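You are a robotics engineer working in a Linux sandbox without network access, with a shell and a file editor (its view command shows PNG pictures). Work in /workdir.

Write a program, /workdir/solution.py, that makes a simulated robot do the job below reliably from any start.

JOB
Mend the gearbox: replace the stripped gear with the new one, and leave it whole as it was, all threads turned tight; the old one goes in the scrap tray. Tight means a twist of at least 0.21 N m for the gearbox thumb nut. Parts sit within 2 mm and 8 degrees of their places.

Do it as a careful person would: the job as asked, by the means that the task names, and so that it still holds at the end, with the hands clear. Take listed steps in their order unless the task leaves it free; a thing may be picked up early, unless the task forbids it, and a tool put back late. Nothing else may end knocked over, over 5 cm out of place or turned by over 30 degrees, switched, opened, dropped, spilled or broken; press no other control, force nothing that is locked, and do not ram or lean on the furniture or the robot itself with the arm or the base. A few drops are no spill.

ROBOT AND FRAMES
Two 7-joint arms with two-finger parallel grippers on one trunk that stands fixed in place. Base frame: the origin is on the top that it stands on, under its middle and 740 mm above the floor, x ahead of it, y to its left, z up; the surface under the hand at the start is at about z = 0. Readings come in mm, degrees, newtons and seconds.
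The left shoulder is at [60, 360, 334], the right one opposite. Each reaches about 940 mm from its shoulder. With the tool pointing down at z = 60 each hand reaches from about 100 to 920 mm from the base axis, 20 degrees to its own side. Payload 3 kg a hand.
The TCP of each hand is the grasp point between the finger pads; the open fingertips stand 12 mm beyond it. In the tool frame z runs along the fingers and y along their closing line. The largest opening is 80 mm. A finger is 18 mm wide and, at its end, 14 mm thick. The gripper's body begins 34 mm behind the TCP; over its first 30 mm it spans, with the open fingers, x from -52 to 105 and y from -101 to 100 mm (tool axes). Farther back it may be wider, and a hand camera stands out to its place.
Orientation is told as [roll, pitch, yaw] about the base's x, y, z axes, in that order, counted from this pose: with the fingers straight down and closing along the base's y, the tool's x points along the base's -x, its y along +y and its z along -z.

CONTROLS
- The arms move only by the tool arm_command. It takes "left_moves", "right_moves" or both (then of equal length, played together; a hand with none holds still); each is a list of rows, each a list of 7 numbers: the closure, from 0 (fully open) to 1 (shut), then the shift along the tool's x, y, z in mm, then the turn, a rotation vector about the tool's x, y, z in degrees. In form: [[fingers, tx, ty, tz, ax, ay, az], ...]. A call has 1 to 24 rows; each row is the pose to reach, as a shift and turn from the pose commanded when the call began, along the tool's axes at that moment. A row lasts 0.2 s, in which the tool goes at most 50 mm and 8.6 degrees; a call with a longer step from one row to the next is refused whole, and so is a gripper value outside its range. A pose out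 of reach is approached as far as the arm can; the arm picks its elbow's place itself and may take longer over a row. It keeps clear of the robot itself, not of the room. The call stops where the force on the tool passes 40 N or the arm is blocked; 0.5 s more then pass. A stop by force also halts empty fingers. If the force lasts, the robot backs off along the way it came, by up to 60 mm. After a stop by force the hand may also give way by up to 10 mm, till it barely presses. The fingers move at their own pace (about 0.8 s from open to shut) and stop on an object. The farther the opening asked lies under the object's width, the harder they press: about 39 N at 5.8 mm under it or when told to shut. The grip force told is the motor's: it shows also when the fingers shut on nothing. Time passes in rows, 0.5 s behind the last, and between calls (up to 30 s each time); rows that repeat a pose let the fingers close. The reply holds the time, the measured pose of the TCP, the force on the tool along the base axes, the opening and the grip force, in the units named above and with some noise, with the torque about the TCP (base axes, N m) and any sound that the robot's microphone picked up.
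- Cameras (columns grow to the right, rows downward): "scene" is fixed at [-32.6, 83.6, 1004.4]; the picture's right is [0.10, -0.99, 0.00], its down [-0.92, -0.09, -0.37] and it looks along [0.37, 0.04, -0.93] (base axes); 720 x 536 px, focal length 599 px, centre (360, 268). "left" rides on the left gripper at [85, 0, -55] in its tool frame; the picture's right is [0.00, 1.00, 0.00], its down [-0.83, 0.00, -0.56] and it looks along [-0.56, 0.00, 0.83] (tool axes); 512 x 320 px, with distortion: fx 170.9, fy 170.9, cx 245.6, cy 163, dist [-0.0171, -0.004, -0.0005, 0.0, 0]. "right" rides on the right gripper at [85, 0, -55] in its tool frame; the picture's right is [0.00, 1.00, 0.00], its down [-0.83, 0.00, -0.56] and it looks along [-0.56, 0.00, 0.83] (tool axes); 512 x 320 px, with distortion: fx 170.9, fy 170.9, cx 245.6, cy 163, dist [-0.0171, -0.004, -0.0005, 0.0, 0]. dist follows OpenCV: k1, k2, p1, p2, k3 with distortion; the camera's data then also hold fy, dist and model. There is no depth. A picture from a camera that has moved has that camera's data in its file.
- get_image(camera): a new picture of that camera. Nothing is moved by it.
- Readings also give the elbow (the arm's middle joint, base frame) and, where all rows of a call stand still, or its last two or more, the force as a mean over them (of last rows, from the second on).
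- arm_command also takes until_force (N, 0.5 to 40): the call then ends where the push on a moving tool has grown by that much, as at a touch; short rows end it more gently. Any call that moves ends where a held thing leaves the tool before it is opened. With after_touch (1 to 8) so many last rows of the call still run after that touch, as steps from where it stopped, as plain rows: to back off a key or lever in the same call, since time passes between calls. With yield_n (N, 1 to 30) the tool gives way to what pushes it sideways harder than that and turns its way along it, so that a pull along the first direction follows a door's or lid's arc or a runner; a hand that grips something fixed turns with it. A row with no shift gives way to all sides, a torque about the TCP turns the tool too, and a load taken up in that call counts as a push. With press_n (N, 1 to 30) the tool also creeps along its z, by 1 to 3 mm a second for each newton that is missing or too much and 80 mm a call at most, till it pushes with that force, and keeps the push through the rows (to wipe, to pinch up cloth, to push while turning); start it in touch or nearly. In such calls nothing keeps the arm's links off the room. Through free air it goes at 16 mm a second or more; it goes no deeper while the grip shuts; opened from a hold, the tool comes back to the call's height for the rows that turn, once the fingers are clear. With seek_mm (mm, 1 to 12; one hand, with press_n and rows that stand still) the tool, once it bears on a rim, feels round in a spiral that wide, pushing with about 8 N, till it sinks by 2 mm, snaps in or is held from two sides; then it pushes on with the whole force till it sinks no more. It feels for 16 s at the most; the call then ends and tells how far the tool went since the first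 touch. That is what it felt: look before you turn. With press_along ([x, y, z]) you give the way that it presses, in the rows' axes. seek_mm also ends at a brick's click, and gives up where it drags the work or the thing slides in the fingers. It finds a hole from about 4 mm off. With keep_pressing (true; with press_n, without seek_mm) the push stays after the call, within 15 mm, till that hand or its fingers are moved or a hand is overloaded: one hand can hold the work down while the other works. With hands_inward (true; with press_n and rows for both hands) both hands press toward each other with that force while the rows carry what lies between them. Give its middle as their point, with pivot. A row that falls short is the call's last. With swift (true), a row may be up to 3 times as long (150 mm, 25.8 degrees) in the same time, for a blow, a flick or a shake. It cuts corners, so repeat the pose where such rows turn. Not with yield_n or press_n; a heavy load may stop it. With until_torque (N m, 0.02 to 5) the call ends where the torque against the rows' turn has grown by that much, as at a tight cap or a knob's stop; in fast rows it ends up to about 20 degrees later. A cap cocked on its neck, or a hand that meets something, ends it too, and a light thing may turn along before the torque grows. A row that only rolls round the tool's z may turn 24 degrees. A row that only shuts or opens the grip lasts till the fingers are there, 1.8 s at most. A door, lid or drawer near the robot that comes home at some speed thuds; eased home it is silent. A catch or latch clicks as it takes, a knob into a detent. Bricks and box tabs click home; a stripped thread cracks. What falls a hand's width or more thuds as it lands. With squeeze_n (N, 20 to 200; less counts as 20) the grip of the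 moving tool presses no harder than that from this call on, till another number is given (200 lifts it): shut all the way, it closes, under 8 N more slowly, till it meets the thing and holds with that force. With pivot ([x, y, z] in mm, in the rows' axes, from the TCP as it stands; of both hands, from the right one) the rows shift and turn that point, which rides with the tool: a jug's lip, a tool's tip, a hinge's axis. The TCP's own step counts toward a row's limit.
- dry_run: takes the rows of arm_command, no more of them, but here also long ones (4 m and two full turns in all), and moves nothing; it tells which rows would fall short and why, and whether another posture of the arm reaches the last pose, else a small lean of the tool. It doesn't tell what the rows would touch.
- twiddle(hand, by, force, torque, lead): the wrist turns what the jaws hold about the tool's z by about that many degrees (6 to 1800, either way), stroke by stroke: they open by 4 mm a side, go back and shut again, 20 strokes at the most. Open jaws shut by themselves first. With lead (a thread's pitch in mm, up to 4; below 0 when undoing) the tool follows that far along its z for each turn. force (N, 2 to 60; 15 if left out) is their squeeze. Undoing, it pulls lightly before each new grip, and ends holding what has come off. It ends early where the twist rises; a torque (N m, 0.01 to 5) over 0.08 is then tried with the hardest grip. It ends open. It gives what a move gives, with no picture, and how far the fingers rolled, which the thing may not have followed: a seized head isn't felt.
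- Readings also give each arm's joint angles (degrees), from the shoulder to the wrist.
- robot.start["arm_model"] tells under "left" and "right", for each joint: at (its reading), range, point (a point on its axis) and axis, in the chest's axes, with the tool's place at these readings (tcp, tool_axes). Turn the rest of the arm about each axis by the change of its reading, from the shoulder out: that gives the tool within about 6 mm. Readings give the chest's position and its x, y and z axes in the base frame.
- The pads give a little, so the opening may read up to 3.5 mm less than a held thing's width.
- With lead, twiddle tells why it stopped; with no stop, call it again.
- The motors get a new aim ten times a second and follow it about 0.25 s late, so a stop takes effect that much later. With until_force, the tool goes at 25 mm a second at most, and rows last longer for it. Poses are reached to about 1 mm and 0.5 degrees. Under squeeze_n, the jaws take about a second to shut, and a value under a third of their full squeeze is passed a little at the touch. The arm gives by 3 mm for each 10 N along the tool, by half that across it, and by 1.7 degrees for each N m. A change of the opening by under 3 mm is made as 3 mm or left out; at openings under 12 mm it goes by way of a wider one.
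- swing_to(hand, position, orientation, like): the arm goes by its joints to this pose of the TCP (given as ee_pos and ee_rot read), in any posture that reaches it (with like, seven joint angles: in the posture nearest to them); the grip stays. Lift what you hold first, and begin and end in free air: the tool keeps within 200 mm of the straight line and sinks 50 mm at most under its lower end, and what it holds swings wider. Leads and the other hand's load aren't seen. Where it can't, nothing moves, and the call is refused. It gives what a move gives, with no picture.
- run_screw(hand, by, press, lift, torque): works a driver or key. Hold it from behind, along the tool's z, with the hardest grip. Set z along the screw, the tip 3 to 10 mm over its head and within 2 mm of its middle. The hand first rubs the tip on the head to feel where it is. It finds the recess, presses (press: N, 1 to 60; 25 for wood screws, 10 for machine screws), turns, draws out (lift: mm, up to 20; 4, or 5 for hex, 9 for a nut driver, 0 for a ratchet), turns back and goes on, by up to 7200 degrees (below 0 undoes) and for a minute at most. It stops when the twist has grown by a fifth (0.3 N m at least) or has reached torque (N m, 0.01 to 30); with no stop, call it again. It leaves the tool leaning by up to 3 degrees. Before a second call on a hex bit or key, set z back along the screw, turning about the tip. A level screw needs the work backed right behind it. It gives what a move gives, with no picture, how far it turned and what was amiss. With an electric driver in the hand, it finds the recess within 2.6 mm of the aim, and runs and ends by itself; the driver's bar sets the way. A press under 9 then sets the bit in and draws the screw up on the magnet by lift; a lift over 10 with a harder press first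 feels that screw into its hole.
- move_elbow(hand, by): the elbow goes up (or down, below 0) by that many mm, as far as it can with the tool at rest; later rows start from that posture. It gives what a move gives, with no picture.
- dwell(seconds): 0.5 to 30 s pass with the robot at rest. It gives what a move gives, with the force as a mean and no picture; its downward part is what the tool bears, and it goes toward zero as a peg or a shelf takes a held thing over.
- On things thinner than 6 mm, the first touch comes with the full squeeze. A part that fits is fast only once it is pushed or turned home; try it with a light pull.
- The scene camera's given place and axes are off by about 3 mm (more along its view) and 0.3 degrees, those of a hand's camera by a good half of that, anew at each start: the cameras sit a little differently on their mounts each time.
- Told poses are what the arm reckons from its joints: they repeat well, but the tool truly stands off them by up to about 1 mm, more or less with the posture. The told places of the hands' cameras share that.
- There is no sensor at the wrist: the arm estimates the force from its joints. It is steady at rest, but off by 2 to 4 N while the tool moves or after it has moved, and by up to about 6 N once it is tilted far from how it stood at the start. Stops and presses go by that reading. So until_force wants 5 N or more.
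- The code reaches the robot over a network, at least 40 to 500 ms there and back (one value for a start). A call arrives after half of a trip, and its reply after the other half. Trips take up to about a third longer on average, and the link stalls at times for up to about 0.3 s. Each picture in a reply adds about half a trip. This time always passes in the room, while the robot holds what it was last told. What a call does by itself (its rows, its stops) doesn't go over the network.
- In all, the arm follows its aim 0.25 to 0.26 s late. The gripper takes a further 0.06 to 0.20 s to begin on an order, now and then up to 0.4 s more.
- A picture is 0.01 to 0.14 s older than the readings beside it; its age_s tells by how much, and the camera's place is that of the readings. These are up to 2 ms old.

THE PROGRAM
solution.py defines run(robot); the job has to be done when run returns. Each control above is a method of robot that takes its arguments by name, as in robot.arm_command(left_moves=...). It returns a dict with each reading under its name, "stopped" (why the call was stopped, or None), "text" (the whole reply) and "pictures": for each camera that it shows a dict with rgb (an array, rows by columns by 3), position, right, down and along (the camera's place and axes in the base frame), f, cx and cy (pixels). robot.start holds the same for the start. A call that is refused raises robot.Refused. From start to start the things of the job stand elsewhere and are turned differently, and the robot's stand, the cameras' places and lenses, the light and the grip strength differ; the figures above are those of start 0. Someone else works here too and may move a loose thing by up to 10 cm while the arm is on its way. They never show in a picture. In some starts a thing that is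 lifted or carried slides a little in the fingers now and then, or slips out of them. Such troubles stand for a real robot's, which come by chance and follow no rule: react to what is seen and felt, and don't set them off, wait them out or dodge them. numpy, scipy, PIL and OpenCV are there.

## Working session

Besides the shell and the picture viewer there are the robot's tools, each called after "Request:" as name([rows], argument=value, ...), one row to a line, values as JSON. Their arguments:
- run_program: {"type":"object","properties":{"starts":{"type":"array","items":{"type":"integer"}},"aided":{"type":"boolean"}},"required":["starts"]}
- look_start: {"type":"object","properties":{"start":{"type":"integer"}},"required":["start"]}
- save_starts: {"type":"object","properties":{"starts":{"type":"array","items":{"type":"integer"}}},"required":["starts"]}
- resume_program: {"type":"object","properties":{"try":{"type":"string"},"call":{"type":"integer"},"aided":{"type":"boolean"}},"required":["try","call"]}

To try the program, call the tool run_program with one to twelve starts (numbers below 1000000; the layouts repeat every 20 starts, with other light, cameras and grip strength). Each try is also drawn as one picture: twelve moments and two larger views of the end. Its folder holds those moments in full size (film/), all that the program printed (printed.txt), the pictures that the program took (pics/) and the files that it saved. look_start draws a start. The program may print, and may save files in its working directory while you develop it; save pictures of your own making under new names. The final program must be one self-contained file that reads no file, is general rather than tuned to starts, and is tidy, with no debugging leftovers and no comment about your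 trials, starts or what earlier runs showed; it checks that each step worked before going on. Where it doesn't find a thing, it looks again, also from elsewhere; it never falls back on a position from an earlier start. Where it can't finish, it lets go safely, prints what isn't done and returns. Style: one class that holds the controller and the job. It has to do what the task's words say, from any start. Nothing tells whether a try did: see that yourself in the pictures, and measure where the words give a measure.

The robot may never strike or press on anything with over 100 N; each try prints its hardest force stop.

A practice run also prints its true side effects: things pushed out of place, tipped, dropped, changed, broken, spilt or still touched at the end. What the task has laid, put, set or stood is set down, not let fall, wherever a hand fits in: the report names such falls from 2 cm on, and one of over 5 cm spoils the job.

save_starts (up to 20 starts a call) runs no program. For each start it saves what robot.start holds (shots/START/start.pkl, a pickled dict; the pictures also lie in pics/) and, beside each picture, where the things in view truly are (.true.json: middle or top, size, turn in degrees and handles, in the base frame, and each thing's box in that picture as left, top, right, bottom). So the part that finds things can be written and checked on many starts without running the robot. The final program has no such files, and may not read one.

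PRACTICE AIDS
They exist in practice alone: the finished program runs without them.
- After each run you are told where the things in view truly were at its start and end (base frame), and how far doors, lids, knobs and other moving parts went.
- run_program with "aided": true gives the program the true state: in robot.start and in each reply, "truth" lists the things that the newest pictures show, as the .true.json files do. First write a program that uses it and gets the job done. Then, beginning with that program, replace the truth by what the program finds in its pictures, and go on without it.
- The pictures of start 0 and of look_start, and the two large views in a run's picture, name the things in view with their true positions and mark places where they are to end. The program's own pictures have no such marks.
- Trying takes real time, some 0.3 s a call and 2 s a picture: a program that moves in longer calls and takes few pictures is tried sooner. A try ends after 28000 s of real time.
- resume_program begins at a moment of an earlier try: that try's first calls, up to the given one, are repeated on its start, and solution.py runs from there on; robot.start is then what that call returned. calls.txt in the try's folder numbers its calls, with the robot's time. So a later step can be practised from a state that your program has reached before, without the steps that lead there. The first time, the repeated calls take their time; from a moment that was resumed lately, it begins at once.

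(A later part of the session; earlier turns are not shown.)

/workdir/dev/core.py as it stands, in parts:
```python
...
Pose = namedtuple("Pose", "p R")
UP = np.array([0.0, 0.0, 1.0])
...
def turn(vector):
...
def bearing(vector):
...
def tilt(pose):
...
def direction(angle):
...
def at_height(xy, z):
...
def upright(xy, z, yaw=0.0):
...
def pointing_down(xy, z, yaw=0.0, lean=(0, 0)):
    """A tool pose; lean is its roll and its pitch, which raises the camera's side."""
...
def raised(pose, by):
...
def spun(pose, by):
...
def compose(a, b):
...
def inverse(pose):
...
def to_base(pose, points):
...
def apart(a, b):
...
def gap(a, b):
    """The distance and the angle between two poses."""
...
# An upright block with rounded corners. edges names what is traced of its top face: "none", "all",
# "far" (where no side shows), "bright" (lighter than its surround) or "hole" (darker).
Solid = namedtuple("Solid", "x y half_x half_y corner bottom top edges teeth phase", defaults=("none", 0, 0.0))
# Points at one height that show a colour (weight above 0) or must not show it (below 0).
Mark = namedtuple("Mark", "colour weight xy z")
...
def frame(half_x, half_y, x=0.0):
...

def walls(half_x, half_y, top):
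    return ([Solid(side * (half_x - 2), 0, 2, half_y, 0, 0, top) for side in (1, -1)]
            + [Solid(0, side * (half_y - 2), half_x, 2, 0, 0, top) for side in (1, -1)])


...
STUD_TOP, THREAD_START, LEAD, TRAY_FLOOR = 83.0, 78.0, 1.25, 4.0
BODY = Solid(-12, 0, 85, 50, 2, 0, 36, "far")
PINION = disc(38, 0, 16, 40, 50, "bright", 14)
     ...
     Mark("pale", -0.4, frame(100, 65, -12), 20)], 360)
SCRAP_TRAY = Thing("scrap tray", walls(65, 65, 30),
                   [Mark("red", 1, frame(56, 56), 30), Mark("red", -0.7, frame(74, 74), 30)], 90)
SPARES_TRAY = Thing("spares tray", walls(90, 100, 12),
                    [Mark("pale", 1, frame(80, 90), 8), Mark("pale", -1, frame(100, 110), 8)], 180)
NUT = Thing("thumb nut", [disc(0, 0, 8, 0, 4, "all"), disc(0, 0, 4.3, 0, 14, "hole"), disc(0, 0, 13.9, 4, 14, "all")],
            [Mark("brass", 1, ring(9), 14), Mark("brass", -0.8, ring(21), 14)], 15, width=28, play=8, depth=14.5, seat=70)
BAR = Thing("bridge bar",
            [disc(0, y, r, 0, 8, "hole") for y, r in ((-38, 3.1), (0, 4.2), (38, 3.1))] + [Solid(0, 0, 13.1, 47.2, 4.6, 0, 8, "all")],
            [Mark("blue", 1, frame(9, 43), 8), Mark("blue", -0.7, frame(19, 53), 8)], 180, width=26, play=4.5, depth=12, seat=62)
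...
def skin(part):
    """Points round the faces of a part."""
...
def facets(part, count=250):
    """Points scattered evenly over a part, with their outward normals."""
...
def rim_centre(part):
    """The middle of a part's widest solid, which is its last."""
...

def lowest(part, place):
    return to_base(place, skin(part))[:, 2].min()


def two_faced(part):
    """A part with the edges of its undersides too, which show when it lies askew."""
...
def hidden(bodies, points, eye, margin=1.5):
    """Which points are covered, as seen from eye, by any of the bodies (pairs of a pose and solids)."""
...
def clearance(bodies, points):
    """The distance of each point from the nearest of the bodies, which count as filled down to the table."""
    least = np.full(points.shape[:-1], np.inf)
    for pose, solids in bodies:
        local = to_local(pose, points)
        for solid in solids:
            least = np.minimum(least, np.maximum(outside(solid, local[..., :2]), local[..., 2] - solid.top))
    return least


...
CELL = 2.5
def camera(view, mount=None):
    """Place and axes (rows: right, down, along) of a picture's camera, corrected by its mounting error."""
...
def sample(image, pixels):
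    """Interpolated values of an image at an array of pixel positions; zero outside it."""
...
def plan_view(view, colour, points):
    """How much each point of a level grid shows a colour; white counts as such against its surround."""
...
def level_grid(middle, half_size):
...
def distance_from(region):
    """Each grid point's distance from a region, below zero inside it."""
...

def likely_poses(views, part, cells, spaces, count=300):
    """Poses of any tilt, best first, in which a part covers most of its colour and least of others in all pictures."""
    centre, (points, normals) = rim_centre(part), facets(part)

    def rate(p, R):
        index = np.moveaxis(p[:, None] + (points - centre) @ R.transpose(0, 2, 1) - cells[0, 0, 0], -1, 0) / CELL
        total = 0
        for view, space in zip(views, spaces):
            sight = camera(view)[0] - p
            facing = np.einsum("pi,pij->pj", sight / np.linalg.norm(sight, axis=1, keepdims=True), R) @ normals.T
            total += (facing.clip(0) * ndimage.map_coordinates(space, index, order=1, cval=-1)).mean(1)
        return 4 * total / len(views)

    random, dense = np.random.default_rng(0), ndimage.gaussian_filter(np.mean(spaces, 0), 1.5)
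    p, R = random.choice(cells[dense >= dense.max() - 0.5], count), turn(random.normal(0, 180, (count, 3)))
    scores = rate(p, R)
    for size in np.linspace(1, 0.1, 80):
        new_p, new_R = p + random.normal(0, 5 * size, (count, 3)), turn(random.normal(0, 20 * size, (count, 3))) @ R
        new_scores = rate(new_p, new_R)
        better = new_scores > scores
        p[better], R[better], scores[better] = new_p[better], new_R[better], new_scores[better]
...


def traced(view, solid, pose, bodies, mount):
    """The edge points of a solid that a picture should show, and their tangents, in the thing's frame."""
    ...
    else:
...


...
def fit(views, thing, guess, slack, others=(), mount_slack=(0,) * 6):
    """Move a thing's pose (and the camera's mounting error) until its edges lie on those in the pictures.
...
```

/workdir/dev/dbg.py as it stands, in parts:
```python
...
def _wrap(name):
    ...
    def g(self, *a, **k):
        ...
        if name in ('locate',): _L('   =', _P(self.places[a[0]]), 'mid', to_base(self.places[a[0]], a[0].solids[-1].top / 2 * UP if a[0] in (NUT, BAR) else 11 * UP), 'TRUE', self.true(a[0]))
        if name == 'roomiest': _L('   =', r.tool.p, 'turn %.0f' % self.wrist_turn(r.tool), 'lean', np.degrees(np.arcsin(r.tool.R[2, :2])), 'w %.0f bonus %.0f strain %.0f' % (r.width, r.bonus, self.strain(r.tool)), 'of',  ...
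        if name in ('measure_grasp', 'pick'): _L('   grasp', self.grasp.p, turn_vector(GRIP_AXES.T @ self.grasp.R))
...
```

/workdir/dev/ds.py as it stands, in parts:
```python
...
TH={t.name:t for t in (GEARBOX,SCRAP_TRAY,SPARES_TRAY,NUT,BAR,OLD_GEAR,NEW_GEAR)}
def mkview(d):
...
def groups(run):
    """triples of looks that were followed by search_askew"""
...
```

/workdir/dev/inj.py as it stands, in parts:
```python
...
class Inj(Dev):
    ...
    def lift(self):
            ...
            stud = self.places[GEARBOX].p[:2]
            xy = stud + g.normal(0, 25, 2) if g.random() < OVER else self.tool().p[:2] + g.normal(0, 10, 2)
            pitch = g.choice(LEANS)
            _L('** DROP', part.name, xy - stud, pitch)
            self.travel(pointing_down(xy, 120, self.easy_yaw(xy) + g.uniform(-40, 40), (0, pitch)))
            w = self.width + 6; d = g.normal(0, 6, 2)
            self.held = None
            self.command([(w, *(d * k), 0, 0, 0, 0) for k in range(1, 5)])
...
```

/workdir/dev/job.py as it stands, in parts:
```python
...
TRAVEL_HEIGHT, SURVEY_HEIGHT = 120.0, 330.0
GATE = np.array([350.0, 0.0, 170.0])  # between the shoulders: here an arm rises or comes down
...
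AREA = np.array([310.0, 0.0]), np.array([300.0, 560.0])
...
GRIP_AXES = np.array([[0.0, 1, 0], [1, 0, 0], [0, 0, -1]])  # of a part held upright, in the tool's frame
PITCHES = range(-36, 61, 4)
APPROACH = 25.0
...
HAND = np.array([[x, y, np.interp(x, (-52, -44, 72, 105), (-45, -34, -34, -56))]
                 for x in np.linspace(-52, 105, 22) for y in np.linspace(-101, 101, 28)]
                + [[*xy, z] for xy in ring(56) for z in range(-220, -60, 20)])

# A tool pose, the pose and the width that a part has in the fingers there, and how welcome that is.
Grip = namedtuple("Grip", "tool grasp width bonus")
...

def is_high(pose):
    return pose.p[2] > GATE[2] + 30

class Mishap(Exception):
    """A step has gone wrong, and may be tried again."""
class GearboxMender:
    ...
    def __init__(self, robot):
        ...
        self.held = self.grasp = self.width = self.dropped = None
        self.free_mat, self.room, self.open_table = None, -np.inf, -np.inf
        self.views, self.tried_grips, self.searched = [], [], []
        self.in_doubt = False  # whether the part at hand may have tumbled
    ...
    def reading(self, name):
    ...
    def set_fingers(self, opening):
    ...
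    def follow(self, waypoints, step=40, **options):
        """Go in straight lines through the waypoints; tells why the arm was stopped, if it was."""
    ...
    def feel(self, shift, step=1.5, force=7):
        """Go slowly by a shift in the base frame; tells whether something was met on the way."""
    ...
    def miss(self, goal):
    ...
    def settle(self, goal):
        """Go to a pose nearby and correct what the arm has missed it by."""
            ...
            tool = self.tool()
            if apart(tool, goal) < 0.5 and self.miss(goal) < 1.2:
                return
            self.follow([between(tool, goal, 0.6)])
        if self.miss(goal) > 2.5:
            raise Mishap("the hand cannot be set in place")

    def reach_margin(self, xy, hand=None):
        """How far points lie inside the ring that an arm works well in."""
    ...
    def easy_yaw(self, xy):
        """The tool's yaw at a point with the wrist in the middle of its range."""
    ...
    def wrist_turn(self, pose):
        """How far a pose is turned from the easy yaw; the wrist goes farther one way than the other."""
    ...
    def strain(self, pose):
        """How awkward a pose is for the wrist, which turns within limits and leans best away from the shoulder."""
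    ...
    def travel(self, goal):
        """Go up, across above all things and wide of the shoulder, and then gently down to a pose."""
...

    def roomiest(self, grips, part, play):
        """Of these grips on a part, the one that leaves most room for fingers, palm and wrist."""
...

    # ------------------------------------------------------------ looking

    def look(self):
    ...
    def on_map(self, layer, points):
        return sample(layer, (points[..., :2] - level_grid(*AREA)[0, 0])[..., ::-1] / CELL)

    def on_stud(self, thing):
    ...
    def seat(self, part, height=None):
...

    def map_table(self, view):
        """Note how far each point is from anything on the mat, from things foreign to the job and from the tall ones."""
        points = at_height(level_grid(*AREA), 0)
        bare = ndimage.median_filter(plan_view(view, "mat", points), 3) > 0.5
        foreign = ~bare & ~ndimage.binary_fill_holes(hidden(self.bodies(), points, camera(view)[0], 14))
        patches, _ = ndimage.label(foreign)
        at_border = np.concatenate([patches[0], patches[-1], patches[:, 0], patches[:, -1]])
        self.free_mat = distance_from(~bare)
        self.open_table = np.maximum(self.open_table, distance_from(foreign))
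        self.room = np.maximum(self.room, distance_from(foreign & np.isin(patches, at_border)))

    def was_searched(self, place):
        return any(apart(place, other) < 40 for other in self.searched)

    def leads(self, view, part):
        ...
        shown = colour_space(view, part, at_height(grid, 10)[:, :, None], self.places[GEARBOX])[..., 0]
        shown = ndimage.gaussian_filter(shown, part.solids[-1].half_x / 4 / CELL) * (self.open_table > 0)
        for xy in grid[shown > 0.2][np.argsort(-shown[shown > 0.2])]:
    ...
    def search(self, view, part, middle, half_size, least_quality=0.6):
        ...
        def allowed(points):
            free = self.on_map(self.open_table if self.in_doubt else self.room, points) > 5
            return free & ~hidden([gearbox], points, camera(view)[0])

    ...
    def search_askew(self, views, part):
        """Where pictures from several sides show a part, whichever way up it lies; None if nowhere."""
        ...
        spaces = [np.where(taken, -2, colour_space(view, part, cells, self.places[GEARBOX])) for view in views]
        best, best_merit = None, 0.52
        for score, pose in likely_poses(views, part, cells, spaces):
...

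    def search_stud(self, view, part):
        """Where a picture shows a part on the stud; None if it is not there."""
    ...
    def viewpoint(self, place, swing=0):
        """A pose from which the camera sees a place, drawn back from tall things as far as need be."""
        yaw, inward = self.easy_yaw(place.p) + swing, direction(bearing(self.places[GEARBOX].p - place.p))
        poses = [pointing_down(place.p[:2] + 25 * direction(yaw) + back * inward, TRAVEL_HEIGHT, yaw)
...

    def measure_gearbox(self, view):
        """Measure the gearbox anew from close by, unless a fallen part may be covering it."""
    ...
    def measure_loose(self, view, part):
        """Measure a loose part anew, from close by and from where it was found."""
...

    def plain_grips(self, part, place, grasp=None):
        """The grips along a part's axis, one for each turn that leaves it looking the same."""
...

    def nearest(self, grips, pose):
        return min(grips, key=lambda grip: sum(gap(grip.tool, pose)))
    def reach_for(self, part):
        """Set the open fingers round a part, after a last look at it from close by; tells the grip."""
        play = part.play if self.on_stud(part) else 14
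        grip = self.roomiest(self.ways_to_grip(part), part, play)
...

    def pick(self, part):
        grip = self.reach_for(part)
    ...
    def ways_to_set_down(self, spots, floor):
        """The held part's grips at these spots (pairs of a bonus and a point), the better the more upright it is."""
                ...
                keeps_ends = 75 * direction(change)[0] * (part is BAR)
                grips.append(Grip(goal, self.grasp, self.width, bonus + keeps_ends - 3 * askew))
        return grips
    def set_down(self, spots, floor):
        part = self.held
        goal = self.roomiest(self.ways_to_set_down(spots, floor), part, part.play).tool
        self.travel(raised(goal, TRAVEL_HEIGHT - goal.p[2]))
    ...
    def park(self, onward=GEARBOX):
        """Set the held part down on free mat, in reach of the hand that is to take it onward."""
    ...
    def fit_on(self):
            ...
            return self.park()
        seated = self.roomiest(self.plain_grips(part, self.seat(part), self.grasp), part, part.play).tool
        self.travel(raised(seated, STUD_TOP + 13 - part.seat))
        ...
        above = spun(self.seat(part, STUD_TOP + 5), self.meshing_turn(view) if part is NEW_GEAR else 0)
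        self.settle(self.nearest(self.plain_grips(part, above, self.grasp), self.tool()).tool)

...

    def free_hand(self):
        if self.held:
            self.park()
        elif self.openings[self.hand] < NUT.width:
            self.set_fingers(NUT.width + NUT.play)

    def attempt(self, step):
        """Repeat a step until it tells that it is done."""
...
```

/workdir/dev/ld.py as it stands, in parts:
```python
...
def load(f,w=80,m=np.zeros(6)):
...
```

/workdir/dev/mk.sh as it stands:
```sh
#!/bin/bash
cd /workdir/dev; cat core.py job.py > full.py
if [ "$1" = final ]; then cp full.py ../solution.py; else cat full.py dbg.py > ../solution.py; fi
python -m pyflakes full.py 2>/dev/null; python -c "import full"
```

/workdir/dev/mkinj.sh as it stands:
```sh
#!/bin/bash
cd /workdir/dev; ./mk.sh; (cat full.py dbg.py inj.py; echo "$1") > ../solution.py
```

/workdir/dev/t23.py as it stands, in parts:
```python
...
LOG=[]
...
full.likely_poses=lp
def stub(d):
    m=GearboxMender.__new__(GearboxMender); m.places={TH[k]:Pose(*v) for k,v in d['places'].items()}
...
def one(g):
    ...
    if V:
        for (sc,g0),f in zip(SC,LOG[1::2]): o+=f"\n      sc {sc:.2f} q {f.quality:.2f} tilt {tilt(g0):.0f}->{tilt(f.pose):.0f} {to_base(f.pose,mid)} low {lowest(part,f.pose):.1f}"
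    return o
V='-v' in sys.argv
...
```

```bash
cd /workdir/dev && cat > ed.py <<'E'
class Ed:
    def __init__(s,f): s.f=f; s.t=open(f).read()
    def rep(s,a,b,n=1):
        assert s.t.count(a)==n,(s.t.count(a),a); s.t=s.t.replace(a,b)
    def span(s,a,b,new):
        assert s.t.count(a)==1,(s.t.count(a),a)
        i=s.t.index(a); j=s.t.index(b,i); s.t=s.t[:i]+new+s.t[j:]
    def save(s): open(s.f,'w').write(s.t)
E
python - <<'E'
from ed import Ed
c=Ed('core.py')
c.rep('''"hole" (darker).
Solid = namedtuple("Solid", "x y half_x half_y corner bottom top edges teeth phase", defaults=("none", 0, 0.0))''','''"hole" (darker).
# The face itself lies higher than these edges by crown.
Solid = namedtuple("Solid", "x y half_x half_y corner bottom top edges teeth phase crown", defaults=("none", 0, 0, 0))''')
c.rep('''def walls(half_x, half_y, top):
    return ([Solid(side * (half_x - 2), 0, 2, half_y, 0, 0, top) for side in (1, -1)]
''','''def tray(half_x, half_y, top):
    return ([Solid(0, 0, half_x, half_y, 0, 0, 1, crown=TRAY_FLOOR - 1)]
            + [Solid(side * (half_x - 2), 0, 2, half_y, 0, 0, top) for side in (1, -1)]
''')
c.rep('walls(65','tray(65'); c.rep('walls(90','tray(90')
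c.rep('''0, 36, "far")''','''0, 36, "far", crown=2)''')
c.rep('local[..., 2] - solid.top))','local[..., 2] - solid.top - solid.crown))')
c.rep('''def lowest(part, place):''','''def turned_over(part, place):
    """The pose that leaves a part's rim where it is, the other way up."""
    return compose(place, Pose(2 * rim_centre(part), turn([0, 180, 0])))


def lowest(part, place):''')
c.span('def likely_poses','def traced','''def coverage(views, part, cells, spaces):
    """A function of rim centres and turns: how much of its own colour less others the part covers in the pictures."""
    points, normals = facets(part)
    spokes = points - rim_centre(part)

    def rate(p, R):
        index = np.moveaxis(p[:, None] + spokes @ R.transpose(0, 2, 1) - cells[0, 0, 0], -1, 0) / CELL
        total = 0
        for view, space in zip(views, spaces):
            sight = camera(view)[0] - p
            facing = np.einsum("pi,pij->pj", sight / np.linalg.norm(sight, axis=1, keepdims=True), R) @ normals.T
            total += (facing.clip(0) * ndimage.map_coordinates(space, index, order=1, cval=-1)).mean(1)
        return 4 * total / len(views)

    return rate


def climb(rate, starts, count=300):
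    """The best poses that are reached by random steps uphill from some of these points."""
    random = np.random.default_rng(0)
    p, R = random.choice(starts, count), turn(random.normal(0, 180, (count, 3)))
    scores = rate(p, R)
    for size in np.linspace(1, 0.1, 80):
        new_p, new_R = p + random.normal(0, 5 * size, (count, 3)), turn(random.normal(0, 20 * size, (count, 3))) @ R
        new_scores = rate(new_p, new_R)
        better = new_scores > scores
        p[better], R[better], scores[better] = new_p[better], new_R[better], new_scores[better]
    poses = []
    while len(poses) < 10 and scores.max() > 0:
        k = scores.argmax()
        poses.append(Pose(p[k], R[k]))
        scores[(np.linalg.norm(p - p[k], axis=1) < 12) & (R[:, :, 2] @ R[k, :, 2] > 0.85)] = 0
    return poses


''')
c.save()
j=Ed('job.py')
j.span('# A tool pose, the pose and the width','def is_high','''# A tool pose, the pose and the width that a part has in the fingers there, by how much more they
# open on the way, and how welcome all that is.
Grip = namedtuple("Grip", "tool grasp width play bonus")


def fingers(opening):
    """Points on the fingers, which spread toward the palm, in the tool's frame."""
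    return np.array([[x, side * (opening / 2 + y), z] for side in (1, -1) for x in (-9, -3, 3, 9) for z in range(12, -27, -6)
                     for y in np.linspace(np.interp(z, (-26, -7), (12, 0)), np.interp(z, (-26, -7, 12), (35, 16, 14)), 3)])


def way_up(tool):
    """The steepest direction in which the fingers can slide off a part."""
    way = UP - tool.R[2, 1] * tool.R[:, 1]
    return way / way[2]


''')
j.rep('''        self.free_mat, self.room, self.open_table = None, -np.inf, -np.inf
''','''        self.free_mat = self.room = self.open_table = None
''')
j.rep('''            if apart(tool, goal) < 0.5 and self.miss(goal) < 1.2:
                return
''','''            if apart(tool, goal) < 0.5 and self.miss(goal) < 1.2:
                return
            if np.linalg.norm(self.reading("contact_force")) > 14:
                raise Mishap("the hand has met something")
''')
j.span('    def roomiest','    # ------------------------------------------------------------ looking','''    def roomiest(self, grips, part):
        """Of these grips on a part, the one that leaves most room for fingers, palm and wrist."""
        bodies, best, best_merit = self.bodies(part), None, -np.inf
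        eases = [grip.bonus - self.strain(grip.tool) for grip in grips]
        for k in np.argsort(eases)[::-1]:
            if eases[k] <= best_merit:
                break
            grip = grips[k]
            hand = to_base(grip.tool, HAND)
            hand_gap = min(4 * (clearance(bodies, hand).min() - 8), self.on_map(self.room, hand).min() - 10)
            finger_gap = clearance(bodies, to_base(grip.tool, fingers(grip.width + grip.play))).min()
            failures = sum(max(gap(grip.tool, tried)) < 12 for tried in self.tried_grips)
            merit = (eases[k] - 60 * failures + np.interp(finger_gap, (-30, 0, 2, 6), (-3000, -200, -48, 0))
                     + np.interp(hand_gap, (-300, -10, 15), (-4450, -100, 0)))
            if merit > best_merit:
                best, best_merit = grip, merit
        return best

''')
j.span('    def map_table(self, view):','    def was_searched','''    def map_table(self, view):
        """Note how far each point is from anything on the mat, from what is foreign to the job and from tall things."""
        points = at_height(level_grid(*AREA), 0)
        bare = ndimage.median_filter(plan_view(view, "mat", points), 3) > 0.5
        foreign = ~bare & ~hidden(self.bodies(), points, camera(view)[0], 14)
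        self.free_mat = distance_from(~bare)
        if self.open_table is None:
            self.open_table = distance_from(foreign)
        # Tall things are those that are wider than any part and reach to the border of the map.
        patches, _ = ndimage.label(distance_from(np.pad(foreign, 14, constant_values=True)) < -30)
        self.room = distance_from(patches == patches[0, 0])[14:-14, 14:-14] - 30

''')
j.rep('''        return sample(layer, (points[..., :2] - level_grid(*AREA)[0, 0])[..., ::-1] / CELL)''','''        cells = np.moveaxis(points[..., :2] - AREA[0] + AREA[1], -1, 0) / CELL
        return ndimage.map_coordinates(layer, cells, order=1, cval=-50)''')
j.rep(''' * (self.open_table > 0)''',''' * (np.minimum(self.open_table, self.room) > 3)''')
j.rep('''            free = self.on_map(self.open_table if self.in_doubt else self.room, points) > 5
''','''            free = self.on_map(np.minimum(self.open_table, self.room) if self.in_doubt else self.room, points) > 10
''')
j.span('        best, best_merit = None, 0.52','    def search_stud','''        rate, dense = coverage(views, part, cells, spaces), ndimage.gaussian_filter(np.mean(spaces, 0), 1.5)
        model, slack = two_faced(part), np.array([4, 4, 4, 15, 15, 10 if part is BAR else 0])
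        best, best_merit = None, 0.52
        for guess in climb(rate, cells[dense >= dense.max() - 0.5]):
            rough = fit(views, model, compose(guess, upright([0, 0], -rim_centre(part)[2])), slack, bodies).pose
            for pose in (rough, turned_over(part, rough))[:1 if part is BAR else 2]:
                pose, quality, _ = fit(views, model, pose, slack / 2, bodies)
                points = to_base(pose, skin(part))
                support = min(points[:, 2].min(), clearance(bodies, points).min())
                covered = rate(to_base(pose, rim_centre(part))[None], pose.R[None])[0]
                merit = quality + 0.5 * covered - 0.06 * np.clip(abs(support) - 1.5, 0, 8)
                if merit > best_merit:
                    best, best_merit = pose, merit
        return turned_over(part, best) if best and part is BAR and tilt(best) > 90 else best

''')
j.span('    def plain_grips','    def nearest(self','''    def plain_grips(self, part, place, play, grasp=None):
        """The grips along a part's axis, one for each turn that leaves it looking the same."""
        grasp = grasp or Pose(part.depth * UP, GRIP_AXES)
        return [Grip(compose(spun(place, yaw), inverse(grasp)), grasp, part.width, play, 150 * (part is BAR and yaw == 0))
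                for yaw in np.arange(0, 360, part.period)]

    def spans(self, part, place):
        """Where fingers can close on a part: the line, the width, its middle and how far the tool may stay behind that."""
        if part is BAR:
            diameters = [place.R[:, 0]]
        elif 8 < tilt(place) < 172:
            diameters = [np.cross(UP, place.R[:, 2])]
        else:
            diameters = at_height(direction(np.arange(0, 180, 15)), 0)
        thickness = skin(part)[:, 2].max()
        for along in (0, 18, -18, 34, -34) if part is BAR else (0,):
            for axis, back in product(diameters, (4, 9)):
                yield axis / np.linalg.norm(axis), 2 * part.solids[-1].half_x, rim_centre(part) + [0, along, 0], back
            for back in (4, 9, 16):
                yield place.R[:, 2], thickness, np.array([0, along, thickness / 2]), back

    def other_grips(self, part, place):
        """The grips across a loose part's rim or faces, which are the better the more they lean toward its top."""
        foot, grips = lowest(part, place), []
        for (axis, width, middle, back), way in product(self.spans(part, place), (1, -1)):
            centre, roll = to_base(place, middle), way * np.degrees(np.arcsin(np.clip(axis[2], -1, 1)))
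            for pitch in PITCHES if abs(roll) < 50 else ():
                tool = pointing_down(centre[:2], centre[2], bearing(way * axis) - 90, (np.clip(roll, -30, 30), pitch))
                tool = compose(tool, upright([0, 0], -back))
                tool = raised(tool, max(foot + 2 - to_base(tool, fingers(width))[:, 2].min(), 0))
                if to_base(tool, HAND)[:, 2].min() > min(foot, TRAY_FLOOR) + 2:
                    grasp = compose(inverse(tool), place)
                    bonus = -80 - 2 * (180 - tilt(grasp)) - 2 * back - 0.7 * abs(middle[1])
                    grips += [Grip(tool, grasp, width, 14, bonus), Grip(tool, grasp, width, 6, bonus - 25)]
        return grips

    def ways_to_grip(self, part):
        place = self.places[part]
        if self.on_stud(part):
            return self.plain_grips(part, place, part.play)
        plain = self.plain_grips(part, place, 14) if tilt(place) < 35 else []
        return plain + [grip._replace(play=6, bonus=grip.bonus - 25) for grip in plain] + self.other_grips(part, place)

''')
j.span('        play = part.play if self.on_stud(part) else 14','    def pick(self','''        grip = self.roomiest(self.ways_to_grip(part), part)
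        self.tried_grips.append(grip.tool)
        self.set_fingers(grip.width + grip.play)
        self.travel(Pose(grip.tool.p + APPROACH * way_up(grip.tool), grip.tool.R))
        last = self.places[part]
        if self.on_stud(part):
            self.measure_gearbox(self.look())
        elif tilt(last) < 35:
            self.measure_loose(self.look(), part)
        goal = compose(self.places[part], inverse(grip.grasp))
        self.settle(Pose(goal.p + APPROACH * way_up(goal), goal.R))
        self.feel(-APPROACH * way_up(goal), step=2.5, force=8)
        if self.tool().p[2] > goal.p[2] + 3.5:
            raise Mishap(f"the fingers met something beside the {part.name}")
        return grip

''')
j.rep('''grips.append(Grip(goal, self.grasp, self.width, bonus + keeps_ends - 3 * askew))''','''grips.append(Grip(goal, self.grasp, self.width, part.play, bonus + keeps_ends - 3 * askew))''')
j.rep('''self.roomiest(self.ways_to_set_down(spots, floor), part, part.play).tool''','''self.roomiest(self.ways_to_set_down(spots, floor), part).tool''')
j.rep('''self.roomiest(self.plain_grips(part, self.seat(part), self.grasp), part, part.play).tool''','''self.roomiest(self.plain_grips(part, self.seat(part), part.play, self.grasp), part).tool''')
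j.rep('''self.plain_grips(part, above, self.grasp)''','''self.plain_grips(part, above, part.play, self.grasp)''')
j.rep('''    def free_hand(self):
        if self.held:
''','''    def free_hand(self):
        if self.in_doubt and self.tool().p[2] < TRAVEL_HEIGHT - 10:
            self.follow([raised(self.tool(), 12)], 4)
        if self.held:
''')
j.save()
E
grep -n "def measure_loose" -A9 job.py; grep -n "SPARES_TRAY\|tray = " job.py core.py
```

```text
356:    def measure_loose(self, view, part):
357-        """Measure a loose part anew, from close by and from where it was found."""
358-        slack = (3, 3, 5, 4, 4, 3 if part is BAR else 0)
359-        place, quality, _ = fit([*self.views, view], part, self.places[part], slack, self.bodies(part))
360-        if quality < 0.6:
361-            raise Mishap(f"the {part.name} is no longer where it was")
362-        self.places[part] = place if tilt(place) > 3 else upright(place.p[:2], max(place.p[2], 0), heading(place.R))
363-
364-    def calibrate(self):
365-        """Learn how the hand's camera sits on its mount, from three views of the gearbox."""
job.py:251:            found = {thing: likely_places(view, thing, *AREA) for thing in (GEARBOX, SCRAP_TRAY, SPARES_TRAY)}
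job.py:579:            tray = self.places[SCRAP_TRAY] = found[0][1]
core.py:167:SPARES_TRAY = Thing("spares tray", tray(90, 100, 12),
```

```bash
cd /workdir/dev && python - <<'E'
from ed import Ed
j=Ed('job.py')
j.rep('''        goal = compose(self.places[part], inverse(grip.grasp))
''','''        goal = compose(self.places[part], compose(inverse(last), grip.tool))
''')
j.span('    def free_hand(self):','    def attempt','''    def free_hand(self):
        """Get out of whatever a step that went wrong has left the hand in."""
        if not self.held and self.openings[self.hand] < NUT.width:
            self.set_fingers(max(self.reading("gripper_width"), NUT.width) + NUT.play)
        if self.in_doubt and self.tool().p[2] < TRAVEL_HEIGHT - 10:
            self.follow([raised(self.tool(), 12)], 4)
        if self.held:
            self.park()

''')
j.span('''        yaw, inward = self.easy_yaw(place.p)''','    def measure_gearbox','''        yaw, inward = self.easy_yaw(place.p) + swing, direction(bearing(GATE - place.p))
        poses = [pointing_down(place.p[:2] + 25 * direction(yaw + more) + back * inward, TRAVEL_HEIGHT, yaw + more)
                 for back in range(0, 150, 15) for more in (0, 25, -25)]
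        return max(poses, key=lambda pose: min(self.on_map(self.room, to_base(pose, HAND)).min(), -10))

''')
j.save()
d=Ed('dbg.py')
d.rep("'w %.0f bonus","'play',r.play,'w %.0f bonus"); d.save()
E
./mk.sh; python t23.py 019_start13:63:103 019_start0:59 019_start3:68 019_start5:68:88:115 018_start13:514:58 018_start5:59:78 018_start3
cat > t24.py <<'E'
from ds import *
from t23 import stub
import time
def plan(run,n,name,sv):
    g=[g for g in groups(run) if g[2][-1]['n']==n][0]; d=g[2][-1]; m=stub(d); part=TH[name]
    m.open_table=None
    import glob
    from ld import load
    f=sorted(glob.glob(f'/workdir/runs/{run}/pics/*_right.png'))
    f=[x for x in f if abs(load(x)['tool'].p[2]-330)<5][:1] if 0 else [x for x in f[:4] if abs(load(x)['tool'].p[2]-330)<5]
    m.map_table(load(f[0],85))
    m.places[part]=m.search_askew([mkview(x) for x in g[2]],part)
    t=time.time(); G=m.ways_to_grip(part); t1=time.time(); r=m.roomiest(G,part); B=m.bodies(part); H=to_base(r.tool,HAND)
    print(run,n,len(G),'%.1f %.1fs'%(t1-t,time.time()-t1),r.tool.p,'turn %.0f'%m.wrist_turn(r.tool),'lean',np.degrees(np.arcsin(r.tool.R[2,:2])),'w',r.width,'play',r.play,'bonus %.0f strain %.0f'%(r.bonus,m.strain(r.tool)),'gaps f %.1f h %.1f room %.0f'%(clearance(B,to_base(r.tool,fingers(r.width+r.play))).min(),clearance(B,H).min(),m.on_map(m.room,H).min()),'grasp',r.grasp.p)
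if __name__=='__main__':
    for a in (('019_start0',59,'thumb nut'),('019_start3',68,'thumb nut'),('019_start5',68,'thumb nut'),('019_start5',115,'bridge bar'),('019_start13',63,'thumb nut'),('019_start13',103,'bridge bar')): plan(*a,0)
E
python t24.py
```

```text
Traceback (most recent call last):
  File "/workdir/dev/t23.py", line 9, in <module>
    _lp=full.likely_poses
        ^^^^^^^^^^^^^^^^^
AttributeError: module 'full' has no attribute 'likely_poses'. Did you mean: 'likely_places'?
Traceback (most recent call last):
  File "/workdir/dev/t24.py", line 2, in <module>
    from t23 import stub
  File "/workdir/dev/t23.py", line 9, in <module>
    _lp=full.likely_poses
        ^^^^^^^^^^^^^^^^^
AttributeError: module 'full' has no attribute 'likely_poses'. Did you mean: 'likely_places'?
```

```bash
cd /workdir/dev && python - <<'E'
from ed import Ed
t=Ed('t23.py')
t.span('_lp=full','def stub','''_cv=full.coverage
SC=[]
def cv_(*a):
    r=_cv(*a); SC[:]=[r]; return r
full.coverage=cv_
''')
t.span('        for (sc,g0)','    return o','''        rows=[(SC[0](to_base(f.pose,rim_centre(part))[None],f.pose.R[None])[0],f) for k,f in enumerate(LOG) if k%(2 if part is BAR else 3)]
        for sc,f in sorted(rows,key=lambda r:-r[0]/2-r[1].quality)[:6]: o+=f"\\n      sc {sc:.2f} q {f.quality:.2f} tilt {tilt(f.pose):.0f} {to_base(f.pose,mid)} low {lowest(part,f.pose):.1f}"
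''')
t.save()
E
python t23.py 019_start13:63:103 019_start0:59 019_start3:68 019_start5:68:88:115 018_start13:514:58 018_start5:59:78 018_start3; python t24.py
```

```text
019_start13 thumb nut 63 T ([304.0, 8.0, 45.0], 180, -173.0) -> [303.8   8.3  44.5] tilt 179 ax 6 13s
019_start13 bridge bar 103 T ([309.0, -88.0, 61.0], 103, 120.0) -> [309.  -87.7  61. ] tilt 78 ax 168 11s
019_start0 thumb nut 59 T ([221.0, 111.0, 52.0], 90, 96.0) -> [221.4 111.   51.6] tilt 91 ax -175 13s
019_start3 thumb nut 68 T ([126.0, -26.0, 14.0], 90, 125.0) -> [127.  -26.2  14.4] tilt 94 ax -145 13s
019_start5 thumb nut 68 T ([474.0, 1.0, 14.0], 90, 8.0) -> [475.   -2.3  14.9] tilt 85 ax 102 13s
019_start5 thumb nut 88 T ([158.0, 116.0, 7.0], 0, 99.0) -> [157.5 116.2   8. ] tilt 3 ax -11 13s
019_start5 bridge bar 115 T ([276.0, 27.0, 59.0], 112, 166.0) -> [276.8  26.8  59.9] tilt 69 ax 12 12s
018_start13 thumb nut 58 T ([277.0, 36.0, 7.0], 0, -109.0) -> [277.6  37.    6.3] tilt 1 ax -173 13s
018_start13 thumb nut 514 T ([278.0, 121.0, 14.0], 90, 75.0) -> [278.3 121.2  12.7] tilt 92 ax 165 13s
018_start5 thumb nut 59 T ([478.0, -25.0, 14.0], 90, 2.0) -> None 13s
018_start5 thumb nut 78 T ([478.0, -25.0, 14.0], 90, 2.0) -> None 13s
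018_start3 thumb nut 59 T ([191.0, 26.0, 77.0], 0, -71.0) -> [191.1  26.   78.4] tilt 1 ax -120 14s
019_start0 59 500 0.2 0.3s [221.04 110.93  67.59] turn 12 lean [ 0.   -1.19] w 14.0 play 14 bonus -292 strain 1 gaps f 5.7 h 18.7 room 58 grasp [ 0. -7. 16.]
019_start3 68 436 0.2 1.8s [119.23 -16.26  24.26] turn 31 lean [51.82 -4.  ] w 14.0 play 6 bonus -317 strain 47 gaps f -4.0 h -6.2 room -50 grasp [ 0. -7. 16.]
019_start5 68 424 0.2 1.8s [463.59  -5.63  25.6 ] turn 136 lean [47.78 -4.79] w 14.0 play 14 bonus -292 strain 327 gaps f 76.0 h 4.3 room -12 grasp [ 0.  7. 16.]
019_start5 115 1476 0.5 0.3s [268.06  46.5   71.42] turn 25 lean [ 11.16 -21.4 ] w 8.0 play 14 bonus -305 strain 23 gaps f 10.6 h 27.0 room 71 grasp [17.99  4.   16.49]
019_start13 63 2400 0.8 1.5s [305.28  10.83  54.1 ] turn -9 lean [48.  0.] w 27.8 play 14 bonus -351 strain 1 gaps f 1.6 h 14.2 room 69 grasp [0.12 0.08 3.97]
019_start13 103 1500 0.5 1.2s [ 306.28 -105.03   65.55] turn 20 lean [ 0.   12.48] w 8.0 play 14 bonus -291 strain 6 gaps f 4.2 h 18.4 room 104 grasp [-17.47  -4.     4.66]
```

```bash
cd /workdir/dev && python - <<'E'
from ed import Ed
j=Ed('job.py')
j.span('    def spans(self','    def ways_to_grip','''    def spans(self, part, place):
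        """Where fingers can close on a part: the line, the middle, how far behind that the tool stays, and a bonus.

        Fingers that close along neither a diameter nor the axis turn the part in a way that is not known."""
        level, middle = at_height(direction(np.arange(0, 180, 15)), 0), skin(part)[:, 2].max() / 2 * UP
        if part is BAR:
            diameters, level = [place.R[:, 0]], []
        elif 8 < tilt(place) < 172:
            diameters = [np.cross(UP, place.R[:, 2]) / np.sin(np.radians(tilt(place)))]
        else:
            diameters, level = level, []
        for along in (0, 18, -18, 34, -34) if part is BAR else (0,):
            for axes, centre, backs, bonus in ((diameters, rim_centre(part), (4, 9), 0), ([place.R[:, 2]], middle, (4, 9, 16), 0),
                                               (level, middle, (4, 9), -250)):
                for axis, back in product(axes, backs):
                    yield axis, to_base(place, centre + [0, along, 0]), back, bonus - 2 * back - 0.7 * abs(along)

    def other_grips(self, part, place):
        """The grips across a loose part's rim or faces, which are the better the more they lean toward its top."""
        foot, grips = lowest(part, place), []
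        for (axis, centre, back, bonus), way in product(self.spans(part, place), (1, -1)):
            roll, width = way * np.degrees(np.arcsin(np.clip(axis[2], -1, 1))), np.ptp(skin(part) @ place.R.T @ axis)
            for pitch in PITCHES if abs(roll) < 50 else ():
                tool = pointing_down(centre[:2], centre[2], bearing(way * axis) - 90, (np.clip(roll, -30, 30), pitch))
                tool = compose(tool, upright([0, 0], -back))
                tool = raised(tool, max(foot + 2 - to_base(tool, fingers(width))[:, 2].min(), 0))
                if to_base(tool, HAND)[:, 2].min() > min(foot, TRAY_FLOOR) + 2:
                    grasp = compose(inverse(tool), place)
                    worth = bonus - 80 - 2 * (180 - tilt(grasp))
                    grips += [Grip(tool, grasp, width, 14, worth), Grip(tool, grasp, width, 6, worth - 25)]
        return grips

''')
j.span('''            hand_gap = min(4 *''','''            if merit > best_merit:''','''            finger_gap = clearance(bodies, to_base(grip.tool, fingers(grip.width + grip.play))).min()
            merit = (eases[k] - 60 * sum(max(gap(grip.tool, tried)) < 15 for tried in self.tried_grips)
                     + np.interp(finger_gap, (-30, 0, 2, 6), (-3000, -200, -48, 0))
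                     + np.interp(clearance(bodies, hand).min(), (-70, 5, 12), (-4600, -100, 0))
                     + np.interp(self.on_map(self.room, hand).min(), (-200, 0, 25), (-1700, -100, 0)))
''')
j.save()
i=Ed('inj.py')
i.rep('''            xy = stud + g.normal(0, 25, 2) if g.random() < OVER else self.tool().p[:2] + g.normal(0, 10, 2)
''','''            xy = stud + g.normal(0, 25, 2)
            if g.random() > OVER:
                while True:
                    xy = stud + direction(g.uniform(0, 360)) * g.uniform(70, 220)
                    if self.on_map(self.room, xy[None])[0] > 100 and self.reach_margin(xy) > 0: break
''')
i.save()
E
./mk.sh; python t24.py; ./mkinj.sh "SEED=1; OVER=0.4; LEANS=[0,0,20,45]; BUDGET={NUT:2, BAR:2, OLD_GEAR:2, NEW_GEAR:2}"
```

```text
019_start0 59 2900 0.8 0.3s [221.04 110.93  67.59] turn 12 lean [ 0.   -1.19] w 14.000000000000012 play 14 bonus -292 strain 1 gaps f 5.7 h 18.7 room 58 grasp [ 0. -7. 16.]
019_start3 68 2596 0.8 7.5s [120.57 -24.45  20.46] turn 73 lean [48.  0.] w 25.553113102746003 play 14 bonus -477 strain 82 gaps f 4.0 h 12.7 room -50 grasp [ 3.36 -5.36 12.  ]
019_start5 68 2584 0.8 6.3s [474.23  -3.85  30.84] turn -41 lean [-3.99  4.79] w 13.999999999999991 play 14 bonus -292 strain 3 gaps f 99.8 h 11.0 room -43 grasp [ 0. -7. 16.]
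019_start5 115 1476 0.4 0.2s [268.06  46.5   71.42] turn 25 lean [ 11.16 -21.4 ] w 8.000000000000004 play 14 bonus -305 strain 23 gaps f 10.6 h 27.0 room 71 grasp [17.99  4.   16.49]
019_start13 63 2400 0.7 1.1s [305.28  10.83  54.1 ] turn -9 lean [48.  0.] w 27.855697541737698 play 14 bonus -351 strain 1 gaps f 1.6 h 14.2 room 69 grasp [0.12 0.08 3.97]
019_start13 103 1500 0.4 1.0s [ 306.28 -105.03   65.55] turn 20 lean [ 0.   12.48] w 8.000000000000002 play 14 bonus -291 strain 6 gaps f 4.2 h 18.4 room 104 grasp [-17.47  -4.     4.66]
```

Request:
run_program(starts=[0,2,5,13], aided=true)

```text
start 0: the program ran to its end; ended at 1311 s after 457 calls; force stops 1, the hardest at 40 N; side effects: none; picture: runs/020_start0/film.png
truly, at the start (base frame, mm): gearbox body middle [255.0, 50.0, 42.0], turned -90.0 degrees; camera platform middle [255.0, 10.0, 57.0], turned -90.0 degrees; new gear middle [250.0, -165.0, 15.0], turned -90.0 degrees; bridge bar middle [255.0, 62.0, 66.0], turned -90.0 degrees; gearbox thumb nut middle [255.0, 62.0, 77.0], turned -90.0 degrees; stripped gear middle [257.0, 62.0, 51.0], turned -90.0 degrees; pan scrap top [299.0, 325.0, 4.0], turned -88.0 degrees; gearbox leaflet middle [566.0, 43.0, 133.0], turned -90.0 degrees; spares tray middle [285.0, -190.0, 6.0], turned -90.0 degrees; scrap tray middle [299.0, 325.0, 15.0], turned -88.0 degrees
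truly, at the end (base frame, mm): gearbox body middle [255.0, 51.0, 42.0], turned -90.0 degrees; camera platform middle [255.0, 10.0, 57.0], turned -90.0 degrees; new gear middle [250.0, -165.0, 15.0], turned -90.0 degrees; bridge bar middle [172.0, 73.0, 4.0], turned -4.0 degrees; gearbox thumb nut middle [433.0, -323.0, 7.0], turned 180.0 degrees; stripped gear middle [290.0, 332.0, 15.0], turned 180.0 degrees; pan scrap top [299.0, 325.0, 4.0], turned -88.0 degrees; scrap tray middle [299.0, 325.0, 15.0], turned -88.0 degrees; gearbox leaflet middle [568.0, 42.0, 133.0], turned -91.0 degrees
Trying again: the thumb nut has slipped out of the fingers.
Trying again: the thumb nut has slipped out of the fingers.
Trying again: the fingers met something beside the thumb nut.
Trying again: the fingers met something beside the thumb nut.
Trying again: the fingers met something beside the thumb nut.
Trying again: the fingers met something beside the thumb nut.
Trying again: the fingers met something beside the thumb nut.
Trying again: the bridge bar has slipped out of the fingers.
Trying again: the stripped gear has slipped out of the fingers.
Trying again: the fingers did not close well on the stripped gear.
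Trying again: the hand did not get where it was sent.
Trying again: the stripped gear is no longer where it was.
Trying again: the fingers did not close well on the new gear.
Trying again: the hand did not get where it was sent.
Trying again: the hand did not get where it was sent.
Trying again: the hand did not get where it was sent.
Trying again: the hand did not get where it was sent.
ABORT the hand did not get where it was sent
t 1310.6 calls 457 emax 443.9 twists []

start 2: the program ran to its end; ended at 1002 s after 378 calls; force stops 0; side effects: none; picture: runs/020_start2/film.png
truly, at the start (base frame, mm): gearbox body middle [305.0, -100.0, 42.0], turned -90.0 degrees; camera platform middle [305.0, -140.0, 57.0], turned -90.0 degrees; new gear middle [300.0, -315.0, 15.0], turned -90.0 degrees; bridge bar middle [305.0, -88.0, 66.0], turned -90.0 degrees; gearbox thumb nut middle [305.0, -88.0, 77.0], turned -90.0 degrees; stripped gear middle [307.0, -88.0, 51.0], turned -90.0 degrees; pan scrap top [333.0, 135.0, 4.0], turned -91.0 degrees; gearbox leaflet middle [552.0, 19.0, 133.0], turned -81.0 degrees; spares tray middle [335.0, -340.0, 6.0], turned -90.0 degrees; scrap tray middle [333.0, 135.0, 15.0], turned -91.0 degrees
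truly, at the end (base frame, mm): 
Trying again: the thumb nut has slipped out of the fingers.
Trying again: the thumb nut has slipped out of the fingers.
Trying again: the thumb nut has slipped out of the fingers.
Trying again: the thumb nut has slipped out of the fingers.
Not done: take off the thumb nut; take off the bridge bar; scrap the stripped gear; fit the new gear; put the bridge bar back; put the thumb nut back and turn it tight.
t 1002.4 calls 378 emax 357.3 twists []

start 5: the program ran to its end; ended at 1896 s after 584 calls; force stops 0; side effects: none; picture: runs/020_start5/film.png
truly, at the start (base frame, mm): gearbox body middle [305.0, 0.0, 42.0], turned -90.0 degrees; camera platform middle [305.0, -40.0, 57.0], turned -90.0 degrees; new gear middle [300.0, -215.0, 15.0], turned -90.0 degrees; bridge bar middle [305.0, 12.0, 66.0], turned -90.0 degrees; gearbox thumb nut middle [305.0, 12.0, 77.0], turned -90.0 degrees; stripped gear middle [307.0, 12.0, 51.0], turned -90.0 degrees; pan scrap top [365.0, 228.0, 4.0], turned -90.0 degrees; gearbox leaflet middle [575.0, 66.0, 133.0], turned -82.0 degrees; scrap tray middle [365.0, 228.0, 15.0], turned -90.0 degrees; spares tray middle [335.0, -240.0, 6.0], turned -90.0 degrees
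truly, at the end (base frame, mm): gearbox body middle [305.0, 0.0, 42.0], turned -90.0 degrees; camera platform middle [305.0, -40.0, 57.0], turned -90.0 degrees; new gear middle [300.0, -215.0, 15.0], turned -90.0 degrees; bridge bar middle [383.0, -112.0, 11.0], turned -7.0 degrees; gearbox thumb nut middle [309.0, 138.0, 7.0], turned -51.0 degrees; stripped gear middle [367.0, 224.0, 15.0], turned -102.0 degrees; pan scrap top [365.0, 228.0, 4.0], turned -90.0 degrees; spares tray middle [335.0, -240.0, 6.0], turned -90.0 degrees
Trying again: the thumb nut has slipped out of the fingers.
Trying again: the bridge bar has slipped out of the fingers.
Trying again: the stripped gear has slipped out of the fingers.
Trying again: the hand did not get where it was sent.
Trying again: the stripped gear is not to be seen.
Trying again: the new gear was not found.
Trying again: the hand did not get where it was sent.
Trying again: the hand did not get where it was sent.
Trying again: the hand did not get where it was sent.
Trying again: the new gear was not found.
Trying again: the hand did not get where it was sent.
Trying again: the fingers met something beside the new gear.
Trying again: the fingers met something beside the new gear.
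Trying again: the fingers met something beside the new gear.
Trying again: the hand did not get where it was sent.
Trying again: the hand did not get where it was sent.
Trying again: the new gear was not found.
ABORT the hand did not get where it was sent
t 1895.5 calls 584 emax 450.9 twists []

start 13: the program ran to its end; ended at 1023 s after 401 calls; force stops 0; side effects: none; picture: runs/020_start13/film.png
truly, at the start (base frame, mm): gearbox body middle [284.0, -69.0, 42.0], turned -137.0 degrees; camera platform middle [255.0, -96.0, 57.0], turned -137.0 degrees; new gear middle [343.0, -334.0, 15.0], turned -85.0 degrees; bridge bar middle [292.0, -60.0, 66.0], turned -137.0 degrees; gearbox thumb nut middle [292.0, -60.0, 77.0], turned -137.0 degrees; stripped gear middle [294.0, -61.0, 51.0], turned -137.0 degrees; pan scrap top [391.0, 138.0, 4.0], turned -64.0 degrees; gearbox leaflet middle [620.0, -110.0, 133.0], turned -89.0 degrees; spares tray middle [380.0, -356.0, 6.0], turned -85.0 degrees; scrap tray middle [391.0, 138.0, 15.0], turned -64.0 degrees
truly, at the end (base frame, mm): 
Trying again: the thumb nut has slipped out of the fingers.
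Trying again: the bridge bar has slipped out of the fingers.
Trying again: the stripped gear has slipped out of the fingers.
Trying again: the stripped gear is no longer where it was.
Trying again: the new gear has slipped out of the fingers.
Trying again: the new gear is no longer where it was.
Trying again: the fingers did not close well on the new gear.
Trying again: the new gear is no longer where it was.
Trying again: the new gear is no longer where it was.
Trying again: the new gear is no longer where it was.
Trying again: the hand did not get where it was sent.
Trying again: the new gear is no longer where it was.
Trying again: the hand did not get where it was sent.
Trying again: something is in the way where the new gear was to lie.
Trying again: something is in the way where the new gear was to lie.
Trying again: the new gear has slipped out of the fingers.
Trying again: the new gear is no longer where it was.
Not done: fit the new gear; put the bridge bar back; put the thumb nut back and turn it tight.
t 1022.8 calls 401 emax 358.9 twists []
```

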